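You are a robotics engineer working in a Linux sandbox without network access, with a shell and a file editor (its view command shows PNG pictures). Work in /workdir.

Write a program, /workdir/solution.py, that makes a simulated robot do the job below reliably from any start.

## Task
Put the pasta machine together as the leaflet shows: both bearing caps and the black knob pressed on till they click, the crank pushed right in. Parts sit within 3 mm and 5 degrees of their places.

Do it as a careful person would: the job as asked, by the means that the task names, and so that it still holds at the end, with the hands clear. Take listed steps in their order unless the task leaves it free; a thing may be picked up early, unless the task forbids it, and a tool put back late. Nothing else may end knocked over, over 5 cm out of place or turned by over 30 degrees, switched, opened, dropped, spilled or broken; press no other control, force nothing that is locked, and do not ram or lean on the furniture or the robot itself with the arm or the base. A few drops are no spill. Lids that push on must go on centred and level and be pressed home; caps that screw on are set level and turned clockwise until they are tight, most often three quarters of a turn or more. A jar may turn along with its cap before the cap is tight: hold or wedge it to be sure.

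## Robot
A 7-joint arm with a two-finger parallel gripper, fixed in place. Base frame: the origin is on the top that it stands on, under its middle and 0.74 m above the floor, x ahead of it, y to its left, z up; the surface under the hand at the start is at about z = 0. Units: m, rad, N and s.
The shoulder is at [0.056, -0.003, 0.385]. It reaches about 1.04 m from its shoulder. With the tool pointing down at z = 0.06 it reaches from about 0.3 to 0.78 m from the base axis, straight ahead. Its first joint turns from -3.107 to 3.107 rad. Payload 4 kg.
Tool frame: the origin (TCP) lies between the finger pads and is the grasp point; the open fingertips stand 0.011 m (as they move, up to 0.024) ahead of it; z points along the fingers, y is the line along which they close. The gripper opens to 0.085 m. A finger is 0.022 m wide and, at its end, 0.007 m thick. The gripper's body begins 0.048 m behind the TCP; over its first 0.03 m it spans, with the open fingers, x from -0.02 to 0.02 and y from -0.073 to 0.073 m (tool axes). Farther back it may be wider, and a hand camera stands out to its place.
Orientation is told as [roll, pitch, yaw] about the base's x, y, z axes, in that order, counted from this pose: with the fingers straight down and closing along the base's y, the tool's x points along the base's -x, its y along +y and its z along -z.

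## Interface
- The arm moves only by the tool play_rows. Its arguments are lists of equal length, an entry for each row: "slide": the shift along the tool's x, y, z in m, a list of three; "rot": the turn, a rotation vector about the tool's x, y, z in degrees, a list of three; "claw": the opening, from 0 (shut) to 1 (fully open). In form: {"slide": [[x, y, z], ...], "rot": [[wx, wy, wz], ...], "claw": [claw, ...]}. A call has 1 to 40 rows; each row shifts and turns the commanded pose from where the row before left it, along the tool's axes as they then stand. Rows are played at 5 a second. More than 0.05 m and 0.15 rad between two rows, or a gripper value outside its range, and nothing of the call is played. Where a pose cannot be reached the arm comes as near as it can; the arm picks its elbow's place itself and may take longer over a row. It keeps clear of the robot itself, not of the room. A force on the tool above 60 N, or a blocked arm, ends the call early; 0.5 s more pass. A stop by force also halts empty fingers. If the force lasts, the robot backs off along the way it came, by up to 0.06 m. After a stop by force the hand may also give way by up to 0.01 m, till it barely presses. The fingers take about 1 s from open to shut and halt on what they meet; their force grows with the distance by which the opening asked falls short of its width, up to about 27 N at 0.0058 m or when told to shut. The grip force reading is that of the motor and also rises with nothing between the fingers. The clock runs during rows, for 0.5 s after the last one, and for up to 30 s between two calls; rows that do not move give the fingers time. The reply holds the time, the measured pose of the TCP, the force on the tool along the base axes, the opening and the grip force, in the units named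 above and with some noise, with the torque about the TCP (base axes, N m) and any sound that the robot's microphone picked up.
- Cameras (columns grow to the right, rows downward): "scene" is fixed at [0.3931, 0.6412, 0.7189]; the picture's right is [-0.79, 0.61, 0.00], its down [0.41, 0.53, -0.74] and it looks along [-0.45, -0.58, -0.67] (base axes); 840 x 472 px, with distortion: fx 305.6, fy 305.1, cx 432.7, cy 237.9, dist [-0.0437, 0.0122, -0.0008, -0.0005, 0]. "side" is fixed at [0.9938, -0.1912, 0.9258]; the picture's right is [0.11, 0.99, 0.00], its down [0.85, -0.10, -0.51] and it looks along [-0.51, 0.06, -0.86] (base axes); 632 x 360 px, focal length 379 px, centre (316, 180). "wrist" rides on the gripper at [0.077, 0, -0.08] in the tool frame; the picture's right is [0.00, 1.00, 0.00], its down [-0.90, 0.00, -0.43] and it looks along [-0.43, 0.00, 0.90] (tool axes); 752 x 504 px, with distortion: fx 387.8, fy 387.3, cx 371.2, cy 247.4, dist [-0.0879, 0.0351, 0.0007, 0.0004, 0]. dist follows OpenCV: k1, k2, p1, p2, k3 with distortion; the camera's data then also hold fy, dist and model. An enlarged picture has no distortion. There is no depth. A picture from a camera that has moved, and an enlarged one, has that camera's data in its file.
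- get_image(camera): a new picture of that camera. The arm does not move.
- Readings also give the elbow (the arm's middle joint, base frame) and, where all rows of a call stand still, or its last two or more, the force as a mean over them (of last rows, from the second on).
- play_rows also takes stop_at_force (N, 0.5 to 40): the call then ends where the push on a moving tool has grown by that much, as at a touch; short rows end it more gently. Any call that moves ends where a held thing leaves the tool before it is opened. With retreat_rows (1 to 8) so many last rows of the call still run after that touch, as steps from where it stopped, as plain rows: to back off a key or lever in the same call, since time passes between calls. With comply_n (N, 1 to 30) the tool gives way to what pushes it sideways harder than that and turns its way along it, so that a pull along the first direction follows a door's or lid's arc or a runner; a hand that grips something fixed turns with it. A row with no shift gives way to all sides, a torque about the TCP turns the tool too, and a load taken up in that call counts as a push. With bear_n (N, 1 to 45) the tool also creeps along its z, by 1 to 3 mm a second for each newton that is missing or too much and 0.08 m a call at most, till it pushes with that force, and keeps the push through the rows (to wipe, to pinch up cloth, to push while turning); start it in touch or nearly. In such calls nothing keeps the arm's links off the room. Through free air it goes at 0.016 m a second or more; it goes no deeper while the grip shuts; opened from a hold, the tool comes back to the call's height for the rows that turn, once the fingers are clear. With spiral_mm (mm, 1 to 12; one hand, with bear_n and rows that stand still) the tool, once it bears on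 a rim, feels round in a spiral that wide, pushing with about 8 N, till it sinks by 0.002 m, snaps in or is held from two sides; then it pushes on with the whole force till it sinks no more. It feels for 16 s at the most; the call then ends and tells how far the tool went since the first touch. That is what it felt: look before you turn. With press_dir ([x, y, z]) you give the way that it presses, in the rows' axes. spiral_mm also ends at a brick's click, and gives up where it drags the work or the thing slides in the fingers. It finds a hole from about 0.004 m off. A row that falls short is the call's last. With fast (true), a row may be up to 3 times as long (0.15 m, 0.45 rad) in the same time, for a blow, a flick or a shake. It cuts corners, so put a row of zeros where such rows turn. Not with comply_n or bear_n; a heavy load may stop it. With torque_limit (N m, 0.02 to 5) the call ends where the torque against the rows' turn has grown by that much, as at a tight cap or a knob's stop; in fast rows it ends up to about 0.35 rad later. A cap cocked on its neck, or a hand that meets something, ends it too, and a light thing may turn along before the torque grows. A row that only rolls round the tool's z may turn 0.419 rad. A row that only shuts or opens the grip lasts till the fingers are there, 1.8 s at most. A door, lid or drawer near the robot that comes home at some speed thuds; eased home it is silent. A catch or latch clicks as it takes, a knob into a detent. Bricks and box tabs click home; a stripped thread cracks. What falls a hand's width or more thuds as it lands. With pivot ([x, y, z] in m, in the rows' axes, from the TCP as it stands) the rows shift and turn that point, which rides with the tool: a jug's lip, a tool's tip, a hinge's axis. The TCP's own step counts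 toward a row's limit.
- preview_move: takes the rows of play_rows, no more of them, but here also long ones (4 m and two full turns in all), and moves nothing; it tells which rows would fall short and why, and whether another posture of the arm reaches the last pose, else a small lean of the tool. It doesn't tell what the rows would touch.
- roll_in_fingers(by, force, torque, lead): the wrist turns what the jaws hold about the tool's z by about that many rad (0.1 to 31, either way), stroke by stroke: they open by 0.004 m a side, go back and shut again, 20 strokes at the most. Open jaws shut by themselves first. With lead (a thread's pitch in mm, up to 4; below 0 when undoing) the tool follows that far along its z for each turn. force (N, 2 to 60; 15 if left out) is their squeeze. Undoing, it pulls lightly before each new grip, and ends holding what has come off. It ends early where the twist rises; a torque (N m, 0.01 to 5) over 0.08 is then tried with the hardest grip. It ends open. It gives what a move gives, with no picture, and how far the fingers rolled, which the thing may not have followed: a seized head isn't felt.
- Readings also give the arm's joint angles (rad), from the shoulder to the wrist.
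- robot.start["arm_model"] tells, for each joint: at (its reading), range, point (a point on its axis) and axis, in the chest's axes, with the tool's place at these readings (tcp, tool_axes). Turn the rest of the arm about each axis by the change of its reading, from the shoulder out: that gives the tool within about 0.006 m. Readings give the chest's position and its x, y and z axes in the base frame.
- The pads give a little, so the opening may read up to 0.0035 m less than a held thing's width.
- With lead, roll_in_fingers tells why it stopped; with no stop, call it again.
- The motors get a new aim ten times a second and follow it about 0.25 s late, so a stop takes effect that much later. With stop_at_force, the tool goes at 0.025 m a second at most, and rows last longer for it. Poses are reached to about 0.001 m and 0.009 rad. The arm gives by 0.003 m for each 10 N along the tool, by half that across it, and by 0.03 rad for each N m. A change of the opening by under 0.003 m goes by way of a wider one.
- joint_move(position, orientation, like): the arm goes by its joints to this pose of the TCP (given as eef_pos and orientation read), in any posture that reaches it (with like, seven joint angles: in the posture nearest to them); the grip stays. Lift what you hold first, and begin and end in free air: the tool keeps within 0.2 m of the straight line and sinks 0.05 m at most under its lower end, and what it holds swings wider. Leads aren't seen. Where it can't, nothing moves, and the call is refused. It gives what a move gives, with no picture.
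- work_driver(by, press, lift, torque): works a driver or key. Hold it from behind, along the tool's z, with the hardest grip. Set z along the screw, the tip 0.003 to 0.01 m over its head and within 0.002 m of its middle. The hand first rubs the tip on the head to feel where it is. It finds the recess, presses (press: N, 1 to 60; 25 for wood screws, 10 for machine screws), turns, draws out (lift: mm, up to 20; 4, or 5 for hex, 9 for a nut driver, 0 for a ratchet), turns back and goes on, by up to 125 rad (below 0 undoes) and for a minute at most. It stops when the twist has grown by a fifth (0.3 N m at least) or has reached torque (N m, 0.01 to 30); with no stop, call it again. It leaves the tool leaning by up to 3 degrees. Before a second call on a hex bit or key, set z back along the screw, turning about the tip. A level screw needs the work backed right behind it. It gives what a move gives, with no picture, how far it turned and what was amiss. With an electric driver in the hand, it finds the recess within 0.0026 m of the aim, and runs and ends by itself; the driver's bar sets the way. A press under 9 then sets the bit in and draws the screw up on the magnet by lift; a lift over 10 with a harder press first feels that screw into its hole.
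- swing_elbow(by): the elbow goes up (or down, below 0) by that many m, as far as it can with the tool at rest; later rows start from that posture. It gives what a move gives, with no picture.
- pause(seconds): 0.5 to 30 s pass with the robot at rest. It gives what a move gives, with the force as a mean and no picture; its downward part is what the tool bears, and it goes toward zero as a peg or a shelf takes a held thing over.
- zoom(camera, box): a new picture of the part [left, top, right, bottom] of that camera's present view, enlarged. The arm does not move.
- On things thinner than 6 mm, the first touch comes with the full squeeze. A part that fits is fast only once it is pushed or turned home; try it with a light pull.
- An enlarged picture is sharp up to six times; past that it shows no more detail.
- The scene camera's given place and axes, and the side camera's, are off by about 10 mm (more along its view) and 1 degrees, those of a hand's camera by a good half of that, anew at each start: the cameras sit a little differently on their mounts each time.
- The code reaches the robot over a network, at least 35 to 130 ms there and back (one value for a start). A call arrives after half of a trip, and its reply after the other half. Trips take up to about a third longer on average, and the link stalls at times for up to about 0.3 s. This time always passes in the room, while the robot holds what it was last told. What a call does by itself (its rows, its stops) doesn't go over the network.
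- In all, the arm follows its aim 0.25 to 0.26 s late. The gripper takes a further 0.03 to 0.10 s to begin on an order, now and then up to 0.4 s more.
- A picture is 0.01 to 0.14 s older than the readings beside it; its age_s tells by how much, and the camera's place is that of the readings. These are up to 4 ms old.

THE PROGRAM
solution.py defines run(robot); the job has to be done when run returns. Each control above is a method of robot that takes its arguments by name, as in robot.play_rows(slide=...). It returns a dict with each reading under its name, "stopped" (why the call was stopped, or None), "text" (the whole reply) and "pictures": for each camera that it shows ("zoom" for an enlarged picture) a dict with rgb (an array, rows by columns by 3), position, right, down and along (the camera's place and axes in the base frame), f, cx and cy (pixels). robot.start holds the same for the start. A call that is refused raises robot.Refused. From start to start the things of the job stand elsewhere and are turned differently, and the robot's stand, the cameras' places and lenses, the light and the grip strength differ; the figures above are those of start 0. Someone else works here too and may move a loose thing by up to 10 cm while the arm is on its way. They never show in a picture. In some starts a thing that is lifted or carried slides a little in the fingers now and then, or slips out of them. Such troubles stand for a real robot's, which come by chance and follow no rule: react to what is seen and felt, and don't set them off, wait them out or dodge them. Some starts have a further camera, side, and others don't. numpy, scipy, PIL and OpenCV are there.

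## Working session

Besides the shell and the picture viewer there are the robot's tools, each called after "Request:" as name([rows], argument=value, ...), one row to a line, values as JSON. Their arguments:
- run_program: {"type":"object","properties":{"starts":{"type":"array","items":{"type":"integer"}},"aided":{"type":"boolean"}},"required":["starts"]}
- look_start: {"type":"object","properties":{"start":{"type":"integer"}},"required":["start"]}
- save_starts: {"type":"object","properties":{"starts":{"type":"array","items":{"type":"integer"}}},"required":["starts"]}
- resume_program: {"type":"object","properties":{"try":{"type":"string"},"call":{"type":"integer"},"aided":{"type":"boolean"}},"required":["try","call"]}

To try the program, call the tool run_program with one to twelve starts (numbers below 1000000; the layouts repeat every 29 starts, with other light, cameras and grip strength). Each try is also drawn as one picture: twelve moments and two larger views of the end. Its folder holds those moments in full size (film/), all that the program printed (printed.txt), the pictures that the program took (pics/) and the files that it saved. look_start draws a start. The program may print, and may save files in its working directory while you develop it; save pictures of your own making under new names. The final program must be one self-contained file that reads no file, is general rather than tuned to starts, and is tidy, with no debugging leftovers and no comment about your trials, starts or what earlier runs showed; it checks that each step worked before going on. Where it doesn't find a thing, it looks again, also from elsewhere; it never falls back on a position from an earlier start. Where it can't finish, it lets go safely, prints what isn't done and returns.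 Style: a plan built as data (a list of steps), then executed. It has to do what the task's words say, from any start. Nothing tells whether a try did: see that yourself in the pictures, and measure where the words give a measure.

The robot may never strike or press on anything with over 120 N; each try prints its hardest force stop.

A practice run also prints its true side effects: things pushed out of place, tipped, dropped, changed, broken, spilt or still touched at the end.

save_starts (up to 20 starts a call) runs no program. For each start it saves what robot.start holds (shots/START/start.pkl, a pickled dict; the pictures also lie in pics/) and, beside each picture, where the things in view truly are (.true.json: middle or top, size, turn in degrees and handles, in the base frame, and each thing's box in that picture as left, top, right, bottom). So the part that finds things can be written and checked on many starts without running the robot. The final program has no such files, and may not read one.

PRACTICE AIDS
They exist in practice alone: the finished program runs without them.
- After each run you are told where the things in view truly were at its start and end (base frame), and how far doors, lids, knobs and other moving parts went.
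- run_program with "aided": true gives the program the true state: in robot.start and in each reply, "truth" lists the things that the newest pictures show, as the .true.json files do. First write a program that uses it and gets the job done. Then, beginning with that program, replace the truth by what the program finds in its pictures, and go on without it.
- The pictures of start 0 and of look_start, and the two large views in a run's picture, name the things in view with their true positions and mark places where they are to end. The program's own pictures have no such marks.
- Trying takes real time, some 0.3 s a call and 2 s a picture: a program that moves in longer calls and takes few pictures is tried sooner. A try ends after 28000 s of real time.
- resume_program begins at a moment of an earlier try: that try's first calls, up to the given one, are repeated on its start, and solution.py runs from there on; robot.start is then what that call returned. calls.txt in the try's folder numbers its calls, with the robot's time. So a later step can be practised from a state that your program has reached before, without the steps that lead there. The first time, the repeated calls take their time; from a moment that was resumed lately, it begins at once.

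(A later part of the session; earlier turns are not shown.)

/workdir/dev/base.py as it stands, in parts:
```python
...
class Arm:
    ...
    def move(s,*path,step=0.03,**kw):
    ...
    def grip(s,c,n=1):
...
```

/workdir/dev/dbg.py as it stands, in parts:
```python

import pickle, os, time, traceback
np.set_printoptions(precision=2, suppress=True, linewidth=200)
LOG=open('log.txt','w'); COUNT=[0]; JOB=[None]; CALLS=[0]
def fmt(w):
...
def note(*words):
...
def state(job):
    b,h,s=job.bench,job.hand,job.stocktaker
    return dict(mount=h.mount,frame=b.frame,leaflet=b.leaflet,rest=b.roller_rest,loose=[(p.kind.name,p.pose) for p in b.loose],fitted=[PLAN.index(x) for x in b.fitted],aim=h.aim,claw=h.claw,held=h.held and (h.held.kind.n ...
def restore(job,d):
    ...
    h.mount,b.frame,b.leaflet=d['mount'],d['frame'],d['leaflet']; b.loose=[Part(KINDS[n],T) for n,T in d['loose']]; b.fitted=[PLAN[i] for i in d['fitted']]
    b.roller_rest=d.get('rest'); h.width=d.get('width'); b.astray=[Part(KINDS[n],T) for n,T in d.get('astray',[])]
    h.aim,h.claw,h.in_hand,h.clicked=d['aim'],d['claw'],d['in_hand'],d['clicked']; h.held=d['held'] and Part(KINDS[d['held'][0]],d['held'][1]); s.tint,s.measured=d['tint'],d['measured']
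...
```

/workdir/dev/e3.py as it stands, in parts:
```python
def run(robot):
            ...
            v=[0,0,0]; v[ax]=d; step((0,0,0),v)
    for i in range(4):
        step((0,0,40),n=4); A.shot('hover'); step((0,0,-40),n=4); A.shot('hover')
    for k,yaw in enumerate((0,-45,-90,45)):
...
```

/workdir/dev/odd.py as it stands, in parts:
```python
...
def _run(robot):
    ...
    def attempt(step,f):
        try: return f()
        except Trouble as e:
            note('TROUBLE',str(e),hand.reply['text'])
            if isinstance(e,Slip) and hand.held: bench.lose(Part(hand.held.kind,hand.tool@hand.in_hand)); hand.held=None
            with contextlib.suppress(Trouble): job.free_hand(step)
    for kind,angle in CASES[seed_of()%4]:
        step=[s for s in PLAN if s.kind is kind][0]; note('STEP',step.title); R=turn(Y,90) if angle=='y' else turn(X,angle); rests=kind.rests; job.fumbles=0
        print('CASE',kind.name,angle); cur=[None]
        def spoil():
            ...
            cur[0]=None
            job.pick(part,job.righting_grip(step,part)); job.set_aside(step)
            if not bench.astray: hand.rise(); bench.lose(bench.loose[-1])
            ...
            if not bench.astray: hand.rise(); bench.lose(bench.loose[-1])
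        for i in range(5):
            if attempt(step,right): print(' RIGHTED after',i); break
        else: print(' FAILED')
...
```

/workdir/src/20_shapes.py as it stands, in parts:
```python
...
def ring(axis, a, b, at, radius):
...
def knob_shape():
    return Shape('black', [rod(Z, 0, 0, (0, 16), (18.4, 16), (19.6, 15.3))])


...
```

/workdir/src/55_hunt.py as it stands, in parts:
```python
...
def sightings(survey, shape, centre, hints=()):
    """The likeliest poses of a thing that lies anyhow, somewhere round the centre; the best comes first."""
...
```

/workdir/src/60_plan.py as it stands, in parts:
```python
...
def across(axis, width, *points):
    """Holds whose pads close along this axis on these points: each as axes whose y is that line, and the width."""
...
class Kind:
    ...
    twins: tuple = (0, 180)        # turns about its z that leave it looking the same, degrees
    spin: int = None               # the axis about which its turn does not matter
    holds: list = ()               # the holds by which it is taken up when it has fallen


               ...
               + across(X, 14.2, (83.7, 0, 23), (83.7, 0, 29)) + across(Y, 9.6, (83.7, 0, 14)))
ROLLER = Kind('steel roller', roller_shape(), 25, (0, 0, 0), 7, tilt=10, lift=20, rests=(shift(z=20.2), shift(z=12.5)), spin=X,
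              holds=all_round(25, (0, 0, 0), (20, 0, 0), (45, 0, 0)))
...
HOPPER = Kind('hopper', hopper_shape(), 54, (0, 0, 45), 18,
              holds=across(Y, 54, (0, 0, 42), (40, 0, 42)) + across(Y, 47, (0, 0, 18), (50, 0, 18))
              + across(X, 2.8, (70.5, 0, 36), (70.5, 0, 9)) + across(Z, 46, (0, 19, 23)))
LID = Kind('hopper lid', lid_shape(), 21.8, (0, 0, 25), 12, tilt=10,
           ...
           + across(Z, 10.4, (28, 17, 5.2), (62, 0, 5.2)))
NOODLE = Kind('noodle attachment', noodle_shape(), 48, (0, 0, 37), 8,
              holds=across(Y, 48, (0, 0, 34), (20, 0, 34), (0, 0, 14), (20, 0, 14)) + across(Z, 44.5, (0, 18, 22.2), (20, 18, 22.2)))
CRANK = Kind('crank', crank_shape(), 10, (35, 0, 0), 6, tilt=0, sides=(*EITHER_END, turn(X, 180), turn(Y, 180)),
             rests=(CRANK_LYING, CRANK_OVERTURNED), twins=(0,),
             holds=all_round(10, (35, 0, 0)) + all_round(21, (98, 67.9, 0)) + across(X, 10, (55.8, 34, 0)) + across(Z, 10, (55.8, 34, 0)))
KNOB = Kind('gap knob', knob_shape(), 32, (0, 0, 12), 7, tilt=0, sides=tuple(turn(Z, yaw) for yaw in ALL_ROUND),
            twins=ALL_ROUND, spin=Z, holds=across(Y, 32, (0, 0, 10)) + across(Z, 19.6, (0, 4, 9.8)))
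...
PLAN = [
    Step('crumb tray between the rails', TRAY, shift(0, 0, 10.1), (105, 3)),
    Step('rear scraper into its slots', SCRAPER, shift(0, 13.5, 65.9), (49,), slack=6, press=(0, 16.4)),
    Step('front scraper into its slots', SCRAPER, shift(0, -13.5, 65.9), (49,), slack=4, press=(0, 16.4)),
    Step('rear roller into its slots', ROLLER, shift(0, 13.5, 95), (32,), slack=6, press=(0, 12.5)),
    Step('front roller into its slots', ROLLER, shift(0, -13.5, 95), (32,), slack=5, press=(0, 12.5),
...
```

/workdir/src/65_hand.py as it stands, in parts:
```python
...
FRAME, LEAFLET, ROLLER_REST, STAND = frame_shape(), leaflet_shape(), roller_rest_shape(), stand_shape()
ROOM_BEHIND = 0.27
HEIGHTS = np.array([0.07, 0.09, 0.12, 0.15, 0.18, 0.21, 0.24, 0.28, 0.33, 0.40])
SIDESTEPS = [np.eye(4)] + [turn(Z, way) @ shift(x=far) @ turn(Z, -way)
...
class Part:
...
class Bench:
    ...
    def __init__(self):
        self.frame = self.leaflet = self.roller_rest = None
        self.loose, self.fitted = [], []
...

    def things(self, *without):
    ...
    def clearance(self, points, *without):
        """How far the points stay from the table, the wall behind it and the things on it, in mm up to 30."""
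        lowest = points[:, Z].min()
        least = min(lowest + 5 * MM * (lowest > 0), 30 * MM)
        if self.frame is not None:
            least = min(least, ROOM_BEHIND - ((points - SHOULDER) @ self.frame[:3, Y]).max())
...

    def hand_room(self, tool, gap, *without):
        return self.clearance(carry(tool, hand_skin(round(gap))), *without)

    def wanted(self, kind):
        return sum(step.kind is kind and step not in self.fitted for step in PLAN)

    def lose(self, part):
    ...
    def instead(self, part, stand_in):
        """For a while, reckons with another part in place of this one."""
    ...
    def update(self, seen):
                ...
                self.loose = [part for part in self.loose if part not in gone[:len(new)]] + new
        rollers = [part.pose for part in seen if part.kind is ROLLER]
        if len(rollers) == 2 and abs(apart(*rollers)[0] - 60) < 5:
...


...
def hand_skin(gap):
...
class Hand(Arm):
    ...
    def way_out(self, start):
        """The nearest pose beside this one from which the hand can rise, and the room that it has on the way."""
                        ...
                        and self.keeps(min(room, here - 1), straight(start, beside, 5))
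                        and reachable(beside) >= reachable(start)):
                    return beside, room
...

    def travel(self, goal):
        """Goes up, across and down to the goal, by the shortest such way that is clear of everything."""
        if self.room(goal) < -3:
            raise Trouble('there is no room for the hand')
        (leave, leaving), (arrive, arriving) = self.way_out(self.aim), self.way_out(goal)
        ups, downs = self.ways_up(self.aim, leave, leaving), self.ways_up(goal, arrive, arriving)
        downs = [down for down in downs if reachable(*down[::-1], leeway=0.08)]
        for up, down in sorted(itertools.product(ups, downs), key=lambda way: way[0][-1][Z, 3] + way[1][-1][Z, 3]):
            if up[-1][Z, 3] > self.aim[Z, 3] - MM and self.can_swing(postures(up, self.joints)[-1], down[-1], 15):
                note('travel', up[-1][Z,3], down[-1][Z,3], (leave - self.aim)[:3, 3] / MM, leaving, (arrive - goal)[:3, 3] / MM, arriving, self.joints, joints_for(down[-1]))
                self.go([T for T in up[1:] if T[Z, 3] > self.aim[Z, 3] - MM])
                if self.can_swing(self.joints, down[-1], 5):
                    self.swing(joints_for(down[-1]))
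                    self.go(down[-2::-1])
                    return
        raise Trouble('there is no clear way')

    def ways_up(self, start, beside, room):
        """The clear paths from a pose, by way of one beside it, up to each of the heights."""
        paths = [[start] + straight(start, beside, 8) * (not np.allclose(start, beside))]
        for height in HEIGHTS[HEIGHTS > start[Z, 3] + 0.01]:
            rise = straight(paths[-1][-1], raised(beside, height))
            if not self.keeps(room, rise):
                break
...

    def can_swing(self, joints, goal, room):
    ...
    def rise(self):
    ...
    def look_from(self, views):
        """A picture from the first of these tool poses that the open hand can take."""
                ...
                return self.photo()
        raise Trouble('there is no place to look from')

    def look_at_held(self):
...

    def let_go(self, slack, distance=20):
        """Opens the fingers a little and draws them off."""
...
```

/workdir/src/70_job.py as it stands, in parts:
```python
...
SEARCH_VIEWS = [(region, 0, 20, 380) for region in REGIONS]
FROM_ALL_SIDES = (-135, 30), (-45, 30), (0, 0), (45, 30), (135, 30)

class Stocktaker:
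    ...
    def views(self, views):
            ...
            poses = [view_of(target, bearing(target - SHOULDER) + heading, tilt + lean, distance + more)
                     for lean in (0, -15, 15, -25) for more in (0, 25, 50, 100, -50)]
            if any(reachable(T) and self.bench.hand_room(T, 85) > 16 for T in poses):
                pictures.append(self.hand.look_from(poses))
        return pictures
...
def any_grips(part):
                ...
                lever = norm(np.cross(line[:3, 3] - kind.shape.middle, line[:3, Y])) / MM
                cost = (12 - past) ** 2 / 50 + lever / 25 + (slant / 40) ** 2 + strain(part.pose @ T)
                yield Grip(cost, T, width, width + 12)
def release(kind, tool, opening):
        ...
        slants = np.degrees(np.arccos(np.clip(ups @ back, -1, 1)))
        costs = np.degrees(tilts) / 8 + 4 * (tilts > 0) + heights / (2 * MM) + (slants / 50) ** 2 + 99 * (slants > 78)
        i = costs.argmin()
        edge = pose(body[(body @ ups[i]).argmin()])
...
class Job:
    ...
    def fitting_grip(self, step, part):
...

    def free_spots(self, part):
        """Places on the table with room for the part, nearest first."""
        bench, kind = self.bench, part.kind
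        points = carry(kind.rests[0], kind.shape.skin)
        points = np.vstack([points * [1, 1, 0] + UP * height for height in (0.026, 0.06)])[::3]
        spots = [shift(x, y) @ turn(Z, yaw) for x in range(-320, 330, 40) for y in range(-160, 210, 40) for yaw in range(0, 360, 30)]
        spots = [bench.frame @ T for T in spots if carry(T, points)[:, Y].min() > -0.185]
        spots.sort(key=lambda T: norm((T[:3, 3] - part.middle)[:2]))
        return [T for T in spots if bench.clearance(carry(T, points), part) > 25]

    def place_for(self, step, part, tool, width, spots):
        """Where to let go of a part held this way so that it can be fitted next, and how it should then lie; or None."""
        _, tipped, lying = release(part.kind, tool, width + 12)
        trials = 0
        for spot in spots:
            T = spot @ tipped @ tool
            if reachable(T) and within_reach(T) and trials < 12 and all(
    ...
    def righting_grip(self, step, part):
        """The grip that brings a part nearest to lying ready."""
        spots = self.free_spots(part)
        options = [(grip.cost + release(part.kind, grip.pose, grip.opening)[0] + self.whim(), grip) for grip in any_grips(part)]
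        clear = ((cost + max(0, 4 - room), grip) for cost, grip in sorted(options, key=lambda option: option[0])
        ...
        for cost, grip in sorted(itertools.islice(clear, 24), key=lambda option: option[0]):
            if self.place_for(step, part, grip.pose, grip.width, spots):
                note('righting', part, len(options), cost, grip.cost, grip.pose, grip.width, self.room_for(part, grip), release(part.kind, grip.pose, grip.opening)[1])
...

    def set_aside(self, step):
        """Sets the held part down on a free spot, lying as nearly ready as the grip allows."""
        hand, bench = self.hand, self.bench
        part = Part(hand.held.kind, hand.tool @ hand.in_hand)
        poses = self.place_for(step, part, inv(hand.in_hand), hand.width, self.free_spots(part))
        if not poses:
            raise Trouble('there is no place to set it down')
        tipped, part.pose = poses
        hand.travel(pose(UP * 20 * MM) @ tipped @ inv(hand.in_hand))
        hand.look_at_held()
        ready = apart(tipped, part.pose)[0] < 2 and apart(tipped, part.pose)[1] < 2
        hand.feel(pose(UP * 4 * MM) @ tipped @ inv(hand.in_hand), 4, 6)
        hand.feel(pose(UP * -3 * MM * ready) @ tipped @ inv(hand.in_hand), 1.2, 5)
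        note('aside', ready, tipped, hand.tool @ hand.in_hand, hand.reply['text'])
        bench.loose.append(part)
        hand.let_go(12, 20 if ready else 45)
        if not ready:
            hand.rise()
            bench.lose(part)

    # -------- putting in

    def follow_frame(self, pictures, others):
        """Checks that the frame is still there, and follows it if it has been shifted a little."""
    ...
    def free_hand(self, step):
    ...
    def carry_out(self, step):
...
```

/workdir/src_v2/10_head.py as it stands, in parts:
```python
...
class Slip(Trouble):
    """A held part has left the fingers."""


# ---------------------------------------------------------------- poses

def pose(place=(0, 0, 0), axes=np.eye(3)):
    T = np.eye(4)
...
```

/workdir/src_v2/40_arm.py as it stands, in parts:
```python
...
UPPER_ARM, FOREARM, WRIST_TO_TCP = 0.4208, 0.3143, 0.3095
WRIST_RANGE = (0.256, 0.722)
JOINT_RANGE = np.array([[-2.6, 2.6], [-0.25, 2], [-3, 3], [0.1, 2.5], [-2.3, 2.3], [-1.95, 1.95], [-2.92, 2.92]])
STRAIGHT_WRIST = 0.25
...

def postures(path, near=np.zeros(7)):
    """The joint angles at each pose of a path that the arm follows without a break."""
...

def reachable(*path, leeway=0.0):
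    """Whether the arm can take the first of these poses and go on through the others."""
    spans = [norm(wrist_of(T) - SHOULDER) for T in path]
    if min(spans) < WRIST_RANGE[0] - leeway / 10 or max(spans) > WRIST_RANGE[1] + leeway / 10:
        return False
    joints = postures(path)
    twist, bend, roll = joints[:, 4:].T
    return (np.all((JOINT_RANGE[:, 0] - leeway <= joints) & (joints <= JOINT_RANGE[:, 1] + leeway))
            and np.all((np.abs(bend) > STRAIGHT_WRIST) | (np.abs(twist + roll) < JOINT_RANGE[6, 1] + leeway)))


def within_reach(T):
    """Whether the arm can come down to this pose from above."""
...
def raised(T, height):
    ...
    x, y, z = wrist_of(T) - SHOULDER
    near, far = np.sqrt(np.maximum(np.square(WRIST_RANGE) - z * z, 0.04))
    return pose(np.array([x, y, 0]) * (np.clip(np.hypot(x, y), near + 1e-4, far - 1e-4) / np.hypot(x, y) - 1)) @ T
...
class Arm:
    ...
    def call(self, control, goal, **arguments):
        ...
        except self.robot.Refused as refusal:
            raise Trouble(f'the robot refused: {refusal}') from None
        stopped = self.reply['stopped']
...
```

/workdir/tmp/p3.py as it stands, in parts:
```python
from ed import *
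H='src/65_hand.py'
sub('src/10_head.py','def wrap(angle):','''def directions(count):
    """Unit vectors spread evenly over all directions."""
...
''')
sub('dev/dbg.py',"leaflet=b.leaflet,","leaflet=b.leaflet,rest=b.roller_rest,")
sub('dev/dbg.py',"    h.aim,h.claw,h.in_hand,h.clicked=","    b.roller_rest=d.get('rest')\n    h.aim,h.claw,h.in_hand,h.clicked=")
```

```bash
cd /workdir/tmp && cat > e.py <<'EOF'
from ed import *
U='src/55_hunt.py'; H='src/65_hand.py'
sub('src/10_head.py','''    """A held part has left the fingers."""
''','''    """A held part has left the fingers."""


class Refusal(Trouble):
    """The robot would not make a move."""
''')
sub(A,"raise Trouble(f'the robot refused","raise Refusal(f'the robot refused")
put(A,'reachable','''
def reachable(*path, leeway=0.0):
    """Whether the arm can take the first of these poses and go on through the others."""
    wrists = np.array([wrist_of(T) for T in path]) - SHOULDER
    spans, slack = norm(wrists, axis=1), leeway / 10
    if spans.min() < WRIST_RANGE[0] - slack or spans.max() > WRIST_RANGE[1] + slack or norm(wrists[:, :2], axis=1).min() < FOLDED - slack:
        return False
    joints = postures(path)
    twist, bend, roll = joints[:, 4:].T
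    return (np.all((JOINT_RANGE[:, 0] - leeway <= joints) & (joints <= JOINT_RANGE[:, 1] + leeway))
            and np.all((np.abs(bend) > STRAIGHT_WRIST) | (np.abs(twist + roll) < JOINT_RANGE[6, 1] + leeway)))
''')
sub(A,"WRIST_RANGE = (0.256, 0.722)\n","WRIST_RANGE, FOLDED = (0.256, 0.722), 0.2     # from the shoulder, and at least from the first joint's axis\n")
sub(A,"np.square(WRIST_RANGE) - z * z, 0.04))","np.square(WRIST_RANGE) - z * z, FOLDED ** 2))")
sub(A,'''def postures(''','''def forearm(T):
    """Points on the forearm as the arm reaches this tool pose."""
    heading, lean = joints_for(T)[:2]
    elbow = SHOULDER + UPPER_ARM * np.array([np.sin(lean) * np.cos(heading), np.sin(lean) * np.sin(heading), np.cos(lean)])
    return (np.linspace(wrist_of(T), elbow, 12)[:, None] + 0.055 * directions(24)).reshape(-1, 3)


def postures(''')
put(H,'hand_room','''
    def hand_room(self, tool, gap, *without):
        points = carry(tool, hand_skin(round(gap)))
        return self.clearance(np.vstack([points, forearm(tool)]) if wrist_of(tool)[Z] < 0.34 else points, *without)
''','Bench')
put(H,'travel','''
    def travel(self, goal):
        """Goes up, across and down to the goal, by the shortest such way that is clear of everything."""
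        if self.room(goal) < -3:
            raise Trouble('there is no room for the hand')
        for lowest, room in ((0, 15), (0.2, 15), (0.27, 6)):
            with contextlib.suppress(Refusal):
                for up, down in self.ways(goal, lowest, room):
                    note('travel', up[-1][Z,3], down[-1][Z,3], self.joints, joints_for(down[-1]))
                    self.go([T for T in up[1:] if T[Z, 3] > self.aim[Z, 3] - MM])
                    if self.can_swing(self.joints, down[-1], room / 3):
                        self.swing(joints_for(down[-1]))
                        return self.go(down[-2::-1])
        raise Trouble('there is no clear way')

    def ways(self, goal, lowest, room):
        """Paths up from here and up from the goal, between whose tops the arm can swing; the lowest come first."""
        ups, downs = ([path for path in self.ways_up(start) if path[-1][Z, 3] > lowest] for start in (self.aim, goal))
        downs = [down for down in downs if reachable(*down[::-1], leeway=0.08)]
        for up, down in sorted(itertools.product(ups, downs), key=lambda way: way[0][-1][Z, 3] + way[1][-1][Z, 3]):
            if up[-1][Z, 3] > self.aim[Z, 3] - MM and self.can_swing(postures(up, self.joints)[-1], down[-1], room):
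                yield up, down
''','Hand')
sub(H,'''    def ways_up(self, start, beside, room):
        """The clear paths from a pose, by way of one beside it, up to each of the heights."""
''','''    def ways_up(self, start):
        """The clear paths from a pose, by way of one beside it, up to each of the heights."""
        beside, room = self.way_out(start)
''')
sub(H,'''    def let_go(''','''    def put_down(self):
        """Lowers the held part onto whatever is under it and lets go."""
        height = carry(self.tool @ self.in_hand, self.held.kind.shape.hull)[:, Z].min()
        self.feel(pose(-UP * (height + 3 * MM)) @ self.aim, 4, 6)
        self.bench.lose(Part(self.held.kind, self.tool @ self.in_hand))
        self.let_go(12, 40)

    def let_go(''')
sub(H,"self.frame = self.leaflet = self.roller_rest = None","self.frame = self.leaflet = self.roller_rest = self.table = None")
sub(H,'''        rollers = [part.pose for part in seen''','''        if self.table is None and seen:
            extent = carry(inv(self.frame), np.vstack([carry(self.frame, FRAME.hull), *(part.skin for part in seen)]))
            self.table = self.frame, extent[:, :2].min(0), extent[:, :2].max(0) + [0, 0.1]
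        rollers = [part.pose for part in seen''')
sub(H,'''    def wanted(self''','''    def free_spots(self, part):
        """Places for a part within the stretch of table where things lay at first; near and roomy ones come first."""
        (axes, low, high), spots = self.table, []
        footprint = carry(part.kind.rests[0], part.kind.shape.skin)[::3] * [1, 1, 0]
        for x, y, yaw in itertools.product(*np.linspace(low, high, 19).T, range(0, 360, 30)):
            spot = pose((x, y, 0)) @ turn(Z, yaw)
            points = carry(spot, footprint)
            inside = min((points[:, :2] - low).min(), (high - points[:, :2]).min()) / MM
            if inside > 0:
                spot, points = axes @ spot, carry(axes, points)
                room = min(self.clearance(points + 0.025 * UP, part), self.clearance(points + 0.004 * UP, part, TABLE), inside + 15)
                if room > 14:
                    spots.append((norm((spot[:3, 3] - part.middle)[:2]) + 2 * abs(norm(spot[:3, 3]) - 0.5) - room / 70, spot))
        return [spot for _, spot in sorted(spots, key=lambda option: option[0])]

    def wanted(self''')
sub(H,"        least = min(lowest + 5 * MM * (lowest > 0), 30 * MM)\n","        least = 30 * MM if TABLE in without else min(lowest + 5 * MM * (lowest > 0), 30 * MM)\n")
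sub(H,"ROOM_BEHIND = 0.27\n","TABLE, ROOM_BEHIND = 'table', 0.27\n")
sub(H,"room = min(self.clearance(points + 0.025 * UP, part), self.clearance(points + 0.004 * UP, part, TABLE), inside + 15)","room = min(self.clearance(np.vstack([points + 0.005 * UP, points + 0.055 * UP]), part, TABLE), inside + 15)")
put(J,'free_spots','','Job')
put(J,'place_for','''
    def places(self, step, part, tool, width, spots):
        """Where to let go of a part held this way so that it can be fitted next, and how it should then lie."""
        bench, (_, tipped, lying) = self.bench, release(part.kind, tool, width + 12)
        roomy = (spot for spot in spots if reachable(T := spot @ tipped @ tool) and strain(T) < 1.7 and within_reach(T)
                 and all(bench.hand_room(pose(UP * 4 * MM) @ T @ shift(z=-back), width + 12, part) > 8 for back in (0, 40)))
        for spot in itertools.islice(roomy, 20):
            with bench.instead(part, Part(part.kind, spot @ lying)) as stand_in:
                suits = self.fitting_grip(step, stand_in)
            if suits:
                yield spot @ tipped, spot @ lying
''','Job')
sub(J,"        spots = self.free_spots(part)\n","        spots = self.bench.free_spots(part)\n")
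sub(J,"            if self.place_for(step, part, grip.pose, grip.width, spots):","            if any(self.places(step, part, grip.pose, grip.width, spots)):")
put(J,'set_aside','''
    def set_aside(self, step):
        """Sets the held part down on a free spot, lying as nearly ready as the grip allows."""
        hand, bench = self.hand, self.bench
        part = Part(hand.held.kind, hand.tool @ hand.in_hand)
        for tipped, part.pose in self.places(step, part, inv(hand.in_hand), hand.width, bench.free_spots(part)):
            if any(hand.ways(pose(UP * 20 * MM) @ tipped @ inv(hand.in_hand), 0, 15)):
                break
        else:
            hand.put_down()
            raise Trouble('there is no place to set it down')
        hand.travel(pose(UP * 20 * MM) @ tipped @ inv(hand.in_hand))
        hand.look_at_held()
        ready = max(apart(tipped, part.pose)) < 2
        hand.feel(pose(UP * 4 * MM) @ tipped @ inv(hand.in_hand), 4, 6)
        hand.feel(pose(UP * -3 * MM * ready) @ tipped @ inv(hand.in_hand), 1.2, 5)
        note('aside', ready, tipped, hand.tool @ hand.in_hand, hand.reply['text'])
        bench.loose.append(part)
        hand.let_go(12, 20 if ready else 45)
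        if not ready:
            hand.rise()
            bench.lose(part)
''','Job')
sub(J,'''        costs = np.degrees(tilts) / 8 + 4 * (tilts > 0) + heights / (2 * MM) + (slants / 50) ** 2 + 99 * (slants > 78)
''','''        middle = carry(rest, kind.shape.middle)
        falls = heights + ups @ middle - (body @ ups.T).min(0) - (middle - body)[:, Z].max()
        costs = (np.degrees(tilts) / 8 + 4 * (tilts > 0) + heights / (2 * MM) + falls / MM * (2 + kind.weight) / 40
                 + (slants / 50) ** 2 + 99 * (slants > 78))
''')
sub(J,"lever / 25 +","lever * (1 + kind.weight) / 40 +")
sub(J,"FROM_ALL_SIDES = (-135, 30), (-45, 30), (0, 0), (45, 30), (135, 30)","FROM_ALL_SIDES = (-135, -10), (-65, -15), (0, 25), (0, -10), (65, -15), (135, -10)")
sub(J,'''            if any(reachable(T) and self.bench.hand_room(T, 85) > 16 for T in poses):
                pictures.append(self.hand.look_from(poses))''','''            with contextlib.suppress(NoWay):
                pictures.append(self.hand.look_from(poses))''')
sub('src/10_head.py','''class Refusal(Trouble):
    """The robot would not make a move."""''','''class NoWay(Trouble):
    """A move cannot be made."""''')
sub(A,'Refusal','NoWay'); sub(H,'Refusal','NoWay')
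sub(H,"raise Trouble('there is no clear way')","raise NoWay('there is no clear way')")
sub(H,"raise Trouble('there is no room for the hand')","raise NoWay('there is no room for the hand')")
sub(H,"raise Trouble('there is no place to look from')","raise NoWay('there is no place to look from')")
sub(J,"for lean in (0, -15, 15, -25) for more","for lean in (0, -15, 15, -25, 30) for more")
sub(P,"    spin: int = None ","    weight: float = 0.4            # N\n    spin: int = None ")
sub(P,"rests=(shift(z=20.2), shift(z=12.5)), spin=X,","rests=(shift(z=20.2), shift(z=12.5)), weight=2.8, spin=X,")
sub(P,"(0, 0, 37), 8,\n","(0, 0, 37), 8, weight=5.4,\n")
sub(P,"twins=(0,),","twins=(0,), weight=1,")
sub(P,"across(X, 2.8, (70.5, 0, 36), (70.5, 0, 9))","across(X, 2.8, (70.5, 0, 36), (70.5, 8, 41), (70.5, -8, 41), (70.5, 0, 9))")
sub(S,"(18.4, 16), (19.6, 15.3))])","(18.4, 16), (19.6, 15.3))], 3 * [(ring(Z, 0, 0, 0, 4.1), -UP)])")
sub('dev/dbg.py',"width=h.width,","width=h.width,table=b.table,")
sub('dev/dbg.py',"h.width=d.get('width');","h.width=d.get('width'); b.table=d.get('table',(b.frame,np.array([-.35,-.2]),np.array([.31,.25])));")
sub('dev/dbg.py',"import pickle, os, time, traceback\n","import pickle, os, time, traceback, warnings\nwarnings.filterwarnings('ignore','Gimbal')\n")
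sub('dev/odd.py',"        for i in range(5):\n","        for i in range(4):\n")
sub('dev/odd.py',"        try: return f()\n","        try:\n            job.free_hand(step)\n            return f()\n")
sub('dev/odd.py',"            with contextlib.suppress(Trouble): job.free_hand(step)\n","")
EOF
python3 e.py; cd ..; ./build.sh dbg; cd tmp; cat > z3.py <<'EOF'
from hh import *
import collections,re,time
G=Job.carry_out.__globals__; G['note']=lambda *w:print(*[fmt(x) for x in w]) if w[0]=='righting' else None
job=offline(pickle.load(open(folder('026_1')+'/state_c300.pkl','rb'))); part=[p for p in job.bench.loose if p.kind is HOPPER][0]; step=PLAN[7]
t=time.time(); print(len(job.bench.free_spots(part)),time.time()-t)
g=job.righting_grip(step,part); print(time.time()-t)
for a,b in itertools.islice(job.places(step,part,g.pose,g.width,job.bench.free_spots(part)),3): print(fmt(inv(job.bench.frame)@b))
h=[h for h in hunts('026_1') if h['kind']=='gap knob'][2]; job=offline(h['state']); pics=[pic(p) for p in h['pics'][5:]]
for s in sightings(Survey(pics,job.stocktaker.tint,job.bench.things()),KNOB.shape,h['pose'][:3,3],[h['pose']]): print(fmt(s.pose),'%.0f %.2f'%(s.evidence,s.share))
EOF
python3 z3.py
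```

```text
73 3.348682165145874
righting hopper<[ 558.8  -459.32   18.07] [-78.98   0.02 -68.59]> 1105 11.24 1.70 <[ -0.   -29.08  23.  ] [ 90.   0. 180.]> 46 29.54 <[0.   2.4  8.95] [-30.   0.   0.]>
10.121798753738403
<[-240.  150.    0.] [-0.  0. -0.]>
<[375.4   -9.47  20.45] [178.39   1.5  -94.26]> 142 0.94
<[375.35  -9.41  20.56] [-179.91    0.52 -166.14]> 141 0.89
<[375.41  -9.38  20.53] [179.82  -0.2  -90.6 ]> 133 0.90
<[375.37  -9.33  20.85] [-177.9     1.99 -170.09]> 131 0.82
<[375.41  -9.27  20.83] [-177.5    -2.48 -110.9 ]> 124 0.77
<[374.39  -8.78   2.11] [ -2.14  -3.77 177.8 ]> 114 0.77
<[375.38  -9.43   2.54] [   0.25   -0.29 -171.68]> 113 0.76
<[372.87  -9.21   2.3 ] [ -8.88   0.41 -91.24]> 111 0.72
<[374.92  -9.28   2.21] [ -1.87   0.36 -94.4 ]> 110 0.77
<[375.1   -8.73   2.36] [  -2.67   -0.95 -175.09]> 93 0.62
<[364.9   -8.82   8.92] [-80.59   1.8  -95.1 ]> -27 -0.20
<[384.3  -10.39  13.37] [ 98.85   2.02 -95.12]> -44 -0.27
```

```bash
cd /workdir && ls -la . src dev tmp | head -120 && wc -l src/*.py && cat build.sh
```

```text
.:
total 160
drwxr-xr-x 12 agent agent   4096 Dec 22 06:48 .
drwxr-xr-x 22 root  root    4096 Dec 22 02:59 ..
drwxr-xr-x  2 agent agent   4096 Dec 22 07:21 __pycache__
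-rwxr-xr-x  1 agent agent    179 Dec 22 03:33 build.sh
drwxr-xr-x  2 agent agent   4096 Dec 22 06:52 dev
-rw-r--r--  1 agent agent      0 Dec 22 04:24 log.txt
drwxr-xr-x  2 agent agent   4096 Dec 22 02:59 pics
drwxr-xr-x 60 agent agent   4096 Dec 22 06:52 runs
drwxr-xr-x 31 agent agent   4096 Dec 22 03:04 shots
-rw-r--r--  1 agent agent 103289 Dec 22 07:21 solution.py
drwxr-xr-x  2 agent agent   4096 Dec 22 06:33 src
drwxr-xr-x  2 agent agent   4096 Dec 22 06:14 src_v1
drwxr-xr-x  2 agent agent   4096 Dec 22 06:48 src_v2
drwxr-xr-x  3 agent agent   4096 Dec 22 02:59 start0
-rw-r--r--  1 agent agent    563 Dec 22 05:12 state_0.pkl
drwxr-xr-x  2 agent agent   4096 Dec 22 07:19 tmp

dev:
total 88
drwxr-xr-x  2 agent agent 4096 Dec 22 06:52 .
drwxr-xr-x 12 agent agent 4096 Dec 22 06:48 ..
-rw-r--r--  1 agent agent 2922 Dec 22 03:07 base.py
-rw-r--r--  1 agent agent 1941 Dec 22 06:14 data.py
-rw-r--r--  1 agent agent 5163 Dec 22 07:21 dbg.py
-rw-r--r--  1 agent agent  981 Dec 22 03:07 e1.py
-rw-r--r--  1 agent agent 2395 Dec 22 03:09 e2.py
-rw-r--r--  1 agent agent 1725 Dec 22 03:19 e3.py
-rw-r--r--  1 agent agent 4937 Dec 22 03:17 fitshape.py
-rw-r--r--  1 agent agent 4358 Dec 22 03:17 geo.py
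-rw-r--r--  1 agent agent   61 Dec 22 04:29 o.py
-rw-r--r--  1 agent agent 2780 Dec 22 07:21 odd.py
-rw-r--r--  1 agent agent  445 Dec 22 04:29 r.py
-rw-r--r--  1 agent agent 4781 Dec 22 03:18 shapes.py
-rw-r--r--  1 agent agent 2080 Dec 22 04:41 t1.py
-rw-r--r--  1 agent agent 1355 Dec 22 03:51 t2.py
-rw-r--r--  1 agent agent 1133 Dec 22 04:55 x1.py
-rw-r--r--  1 agent agent 1570 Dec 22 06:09 x2.py

src:
total 124
drwxr-xr-x  2 agent agent  4096 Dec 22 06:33 .
drwxr-xr-x 12 agent agent  4096 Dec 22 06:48 ..
-rw-r--r--  1 agent agent  2732 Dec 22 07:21 10_head.py
-rw-r--r--  1 agent agent 12629 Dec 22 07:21 20_shapes.py
-rw-r--r--  1 agent agent 10726 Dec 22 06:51 30_vision.py
-rw-r--r--  1 agent agent  8212 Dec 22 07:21 40_arm.py
-rw-r--r--  1 agent agent  6893 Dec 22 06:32 50_find.py
-rw-r--r--  1 agent agent 10139 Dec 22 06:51 55_hunt.py
-rw-r--r--  1 agent agent  6178 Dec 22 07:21 60_plan.py
-rw-r--r--  1 agent agent 13302 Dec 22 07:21 65_hand.py
-rw-r--r--  1 agent agent 27315 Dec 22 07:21 70_job.py

tmp:
total 71852
drwxr-xr-x  2 agent agent     4096 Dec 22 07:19 .
drwxr-xr-x 12 agent agent     4096 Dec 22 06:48 ..
-rw-r--r--  1 agent agent  1475329 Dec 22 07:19 a.png
-rw-r--r--  1 agent agent   695355 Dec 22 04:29 b.png
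-rw-r--r--  1 agent agent      396 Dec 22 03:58 b1.py
-rw-r--r--  1 agent agent     2101 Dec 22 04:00 b2.py
-rw-r--r--  1 agent agent     5181 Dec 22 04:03 ba.py
-rw-r--r--  1 agent agent  2317718 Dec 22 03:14 c.png
-rw-r--r--  1 agent agent      705 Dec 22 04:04 c1.py
-rw-r--r--  1 agent agent      353 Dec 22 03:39 c2.py
-rw-r--r--  1 agent agent      266 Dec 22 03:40 c3.py
-rw-r--r--  1 agent agent      911 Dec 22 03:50 c4.py
-rw-r--r--  1 agent agent     1156 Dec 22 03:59 cal012.pkl
-rw-r--r--  1 agent agent  2045011 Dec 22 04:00 cap_shape.png
-rw-r--r--  1 agent agent  1836796 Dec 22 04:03 crank_shape.png
-rw-r--r--  1 agent agent      522 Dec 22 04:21 d1.py
-rw-r--r--  1 agent agent     1992 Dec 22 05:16 d1.txt
-rw-r--r--  1 agent agent      455 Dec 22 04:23 d2.py
-rw-r--r--  1 agent agent     2000 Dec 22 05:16 d2.txt
-rw-r--r--  1 agent agent      524 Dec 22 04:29 d3.py
-rw-r--r--  1 agent agent     1155 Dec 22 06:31 dd.py
-rw-r--r--  1 agent agent     2992 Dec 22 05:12 dry.py
-rw-r--r--  1 agent agent    11232 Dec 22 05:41 dry0.txt
-rw-r--r--  1 agent agent    11143 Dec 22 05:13 dry1.txt
-rw-r--r--  1 agent agent    11091 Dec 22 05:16 dry10.txt
-rw-r--r--  1 agent agent    11057 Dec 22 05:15 dry11.txt
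-rw-r--r--  1 agent agent    11078 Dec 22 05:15 dry12.txt
-rw-r--r--  1 agent agent    11100 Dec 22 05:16 dry13.txt
-rw-r--r--  1 agent agent    11109 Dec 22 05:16 dry14.txt
-rw-r--r--  1 agent agent    11097 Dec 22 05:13 dry15.txt
-rw-r--r--  1 agent agent    11107 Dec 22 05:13 dry16.txt
-rw-r--r--  1 agent agent    11686 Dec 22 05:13 dry17.txt
-rw-r--r--  1 agent agent    11116 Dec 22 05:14 dry18.txt
-rw-r--r--  1 agent agent    11087 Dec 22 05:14 dry19.txt
-rw-r--r--  1 agent agent    11096 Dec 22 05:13 dry2.txt
-rw-r--r--  1 agent agent    11099 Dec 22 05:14 dry20.txt
-rw-r--r--  1 agent agent    11111 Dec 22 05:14 dry21.txt
-rw-r--r--  1 agent agent    11104 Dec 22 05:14 dry22.txt
-rw-r--r--  1 agent agent    11095 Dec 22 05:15 dry23.txt
-rw-r--r--  1 agent agent    11105 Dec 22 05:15 dry24.txt
-rw-r--r--  1 agent agent    11101 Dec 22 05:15 dry25.txt
-rw-r--r--  1 agent agent    11101 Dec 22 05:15 dry26.txt
-rw-r--r--  1 agent agent    11095 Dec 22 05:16 dry27.txt
-rw-r--r--  1 agent agent    11095 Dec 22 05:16 dry28.txt
-rw-r--r--  1 agent agent    11115 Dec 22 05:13 dry3.txt
-rw-r--r--  1 agent agent    11100 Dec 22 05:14 dry4.txt
-rw-r--r--  1 agent agent    11238 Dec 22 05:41 dry5.txt
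-rw-r--r--  1 agent agent    11180 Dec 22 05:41 dry6.txt
-rw-r--r--  1 agent agent    11098 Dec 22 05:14 dry7.txt
-rw-r--r--  1 agent agent    11108 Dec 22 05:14 dry8.txt
-rw-r--r--  1 agent agent    11114 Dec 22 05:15 dry9.txt
-rw-r--r--  1 agent agent    11104 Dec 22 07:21 e.py
-rw-r--r--  1 agent agent      660 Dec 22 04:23 ed.py
-rw-r--r--  1 agent agent     1857 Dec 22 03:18 err.py
-rw-r--r--  1 agent agent     1371 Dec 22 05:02 f1.py
-rw-r--r--  1 agent agent     1471 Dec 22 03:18 fitparts.py
-rw-r--r--  1 agent agent      951 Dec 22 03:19 fitparts2.py
-rw-r--r--  1 agent agent     4328 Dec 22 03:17 frame_fit.pkl
-rw-r--r--  1 agent agent     4202 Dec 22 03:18 frame_fit2.pkl
-rw-r--r--  1 agent agent      958 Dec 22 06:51 g1.py
-rw-r--r--  1 agent agent      423 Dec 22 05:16 g2.py
-rw-r--r--  1 agent agent      524 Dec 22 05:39 g3.py
-rw-r--r--  1 agent agent     1924 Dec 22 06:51 h0.txt
-rw-r--r--  1 agent agent     1629 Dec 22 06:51 h1.txt
  102 src/10_head.py
  245 src/20_shapes.py
  186 src/30_vision.py
  182 src/40_arm.py
  127 src/50_find.py
  178 src/55_hunt.py
   96 src/60_plan.py
  274 src/65_hand.py
  525 src/70_job.py
 1915 total
#!/bin/bash
cd /workdir/src
cat [1-7]*.py > /workdir/solution.py
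for f in "$@"; do cat /workdir/dev/$f.py >> /workdir/solution.py; done
python3 -m py_compile /workdir/solution.py
```

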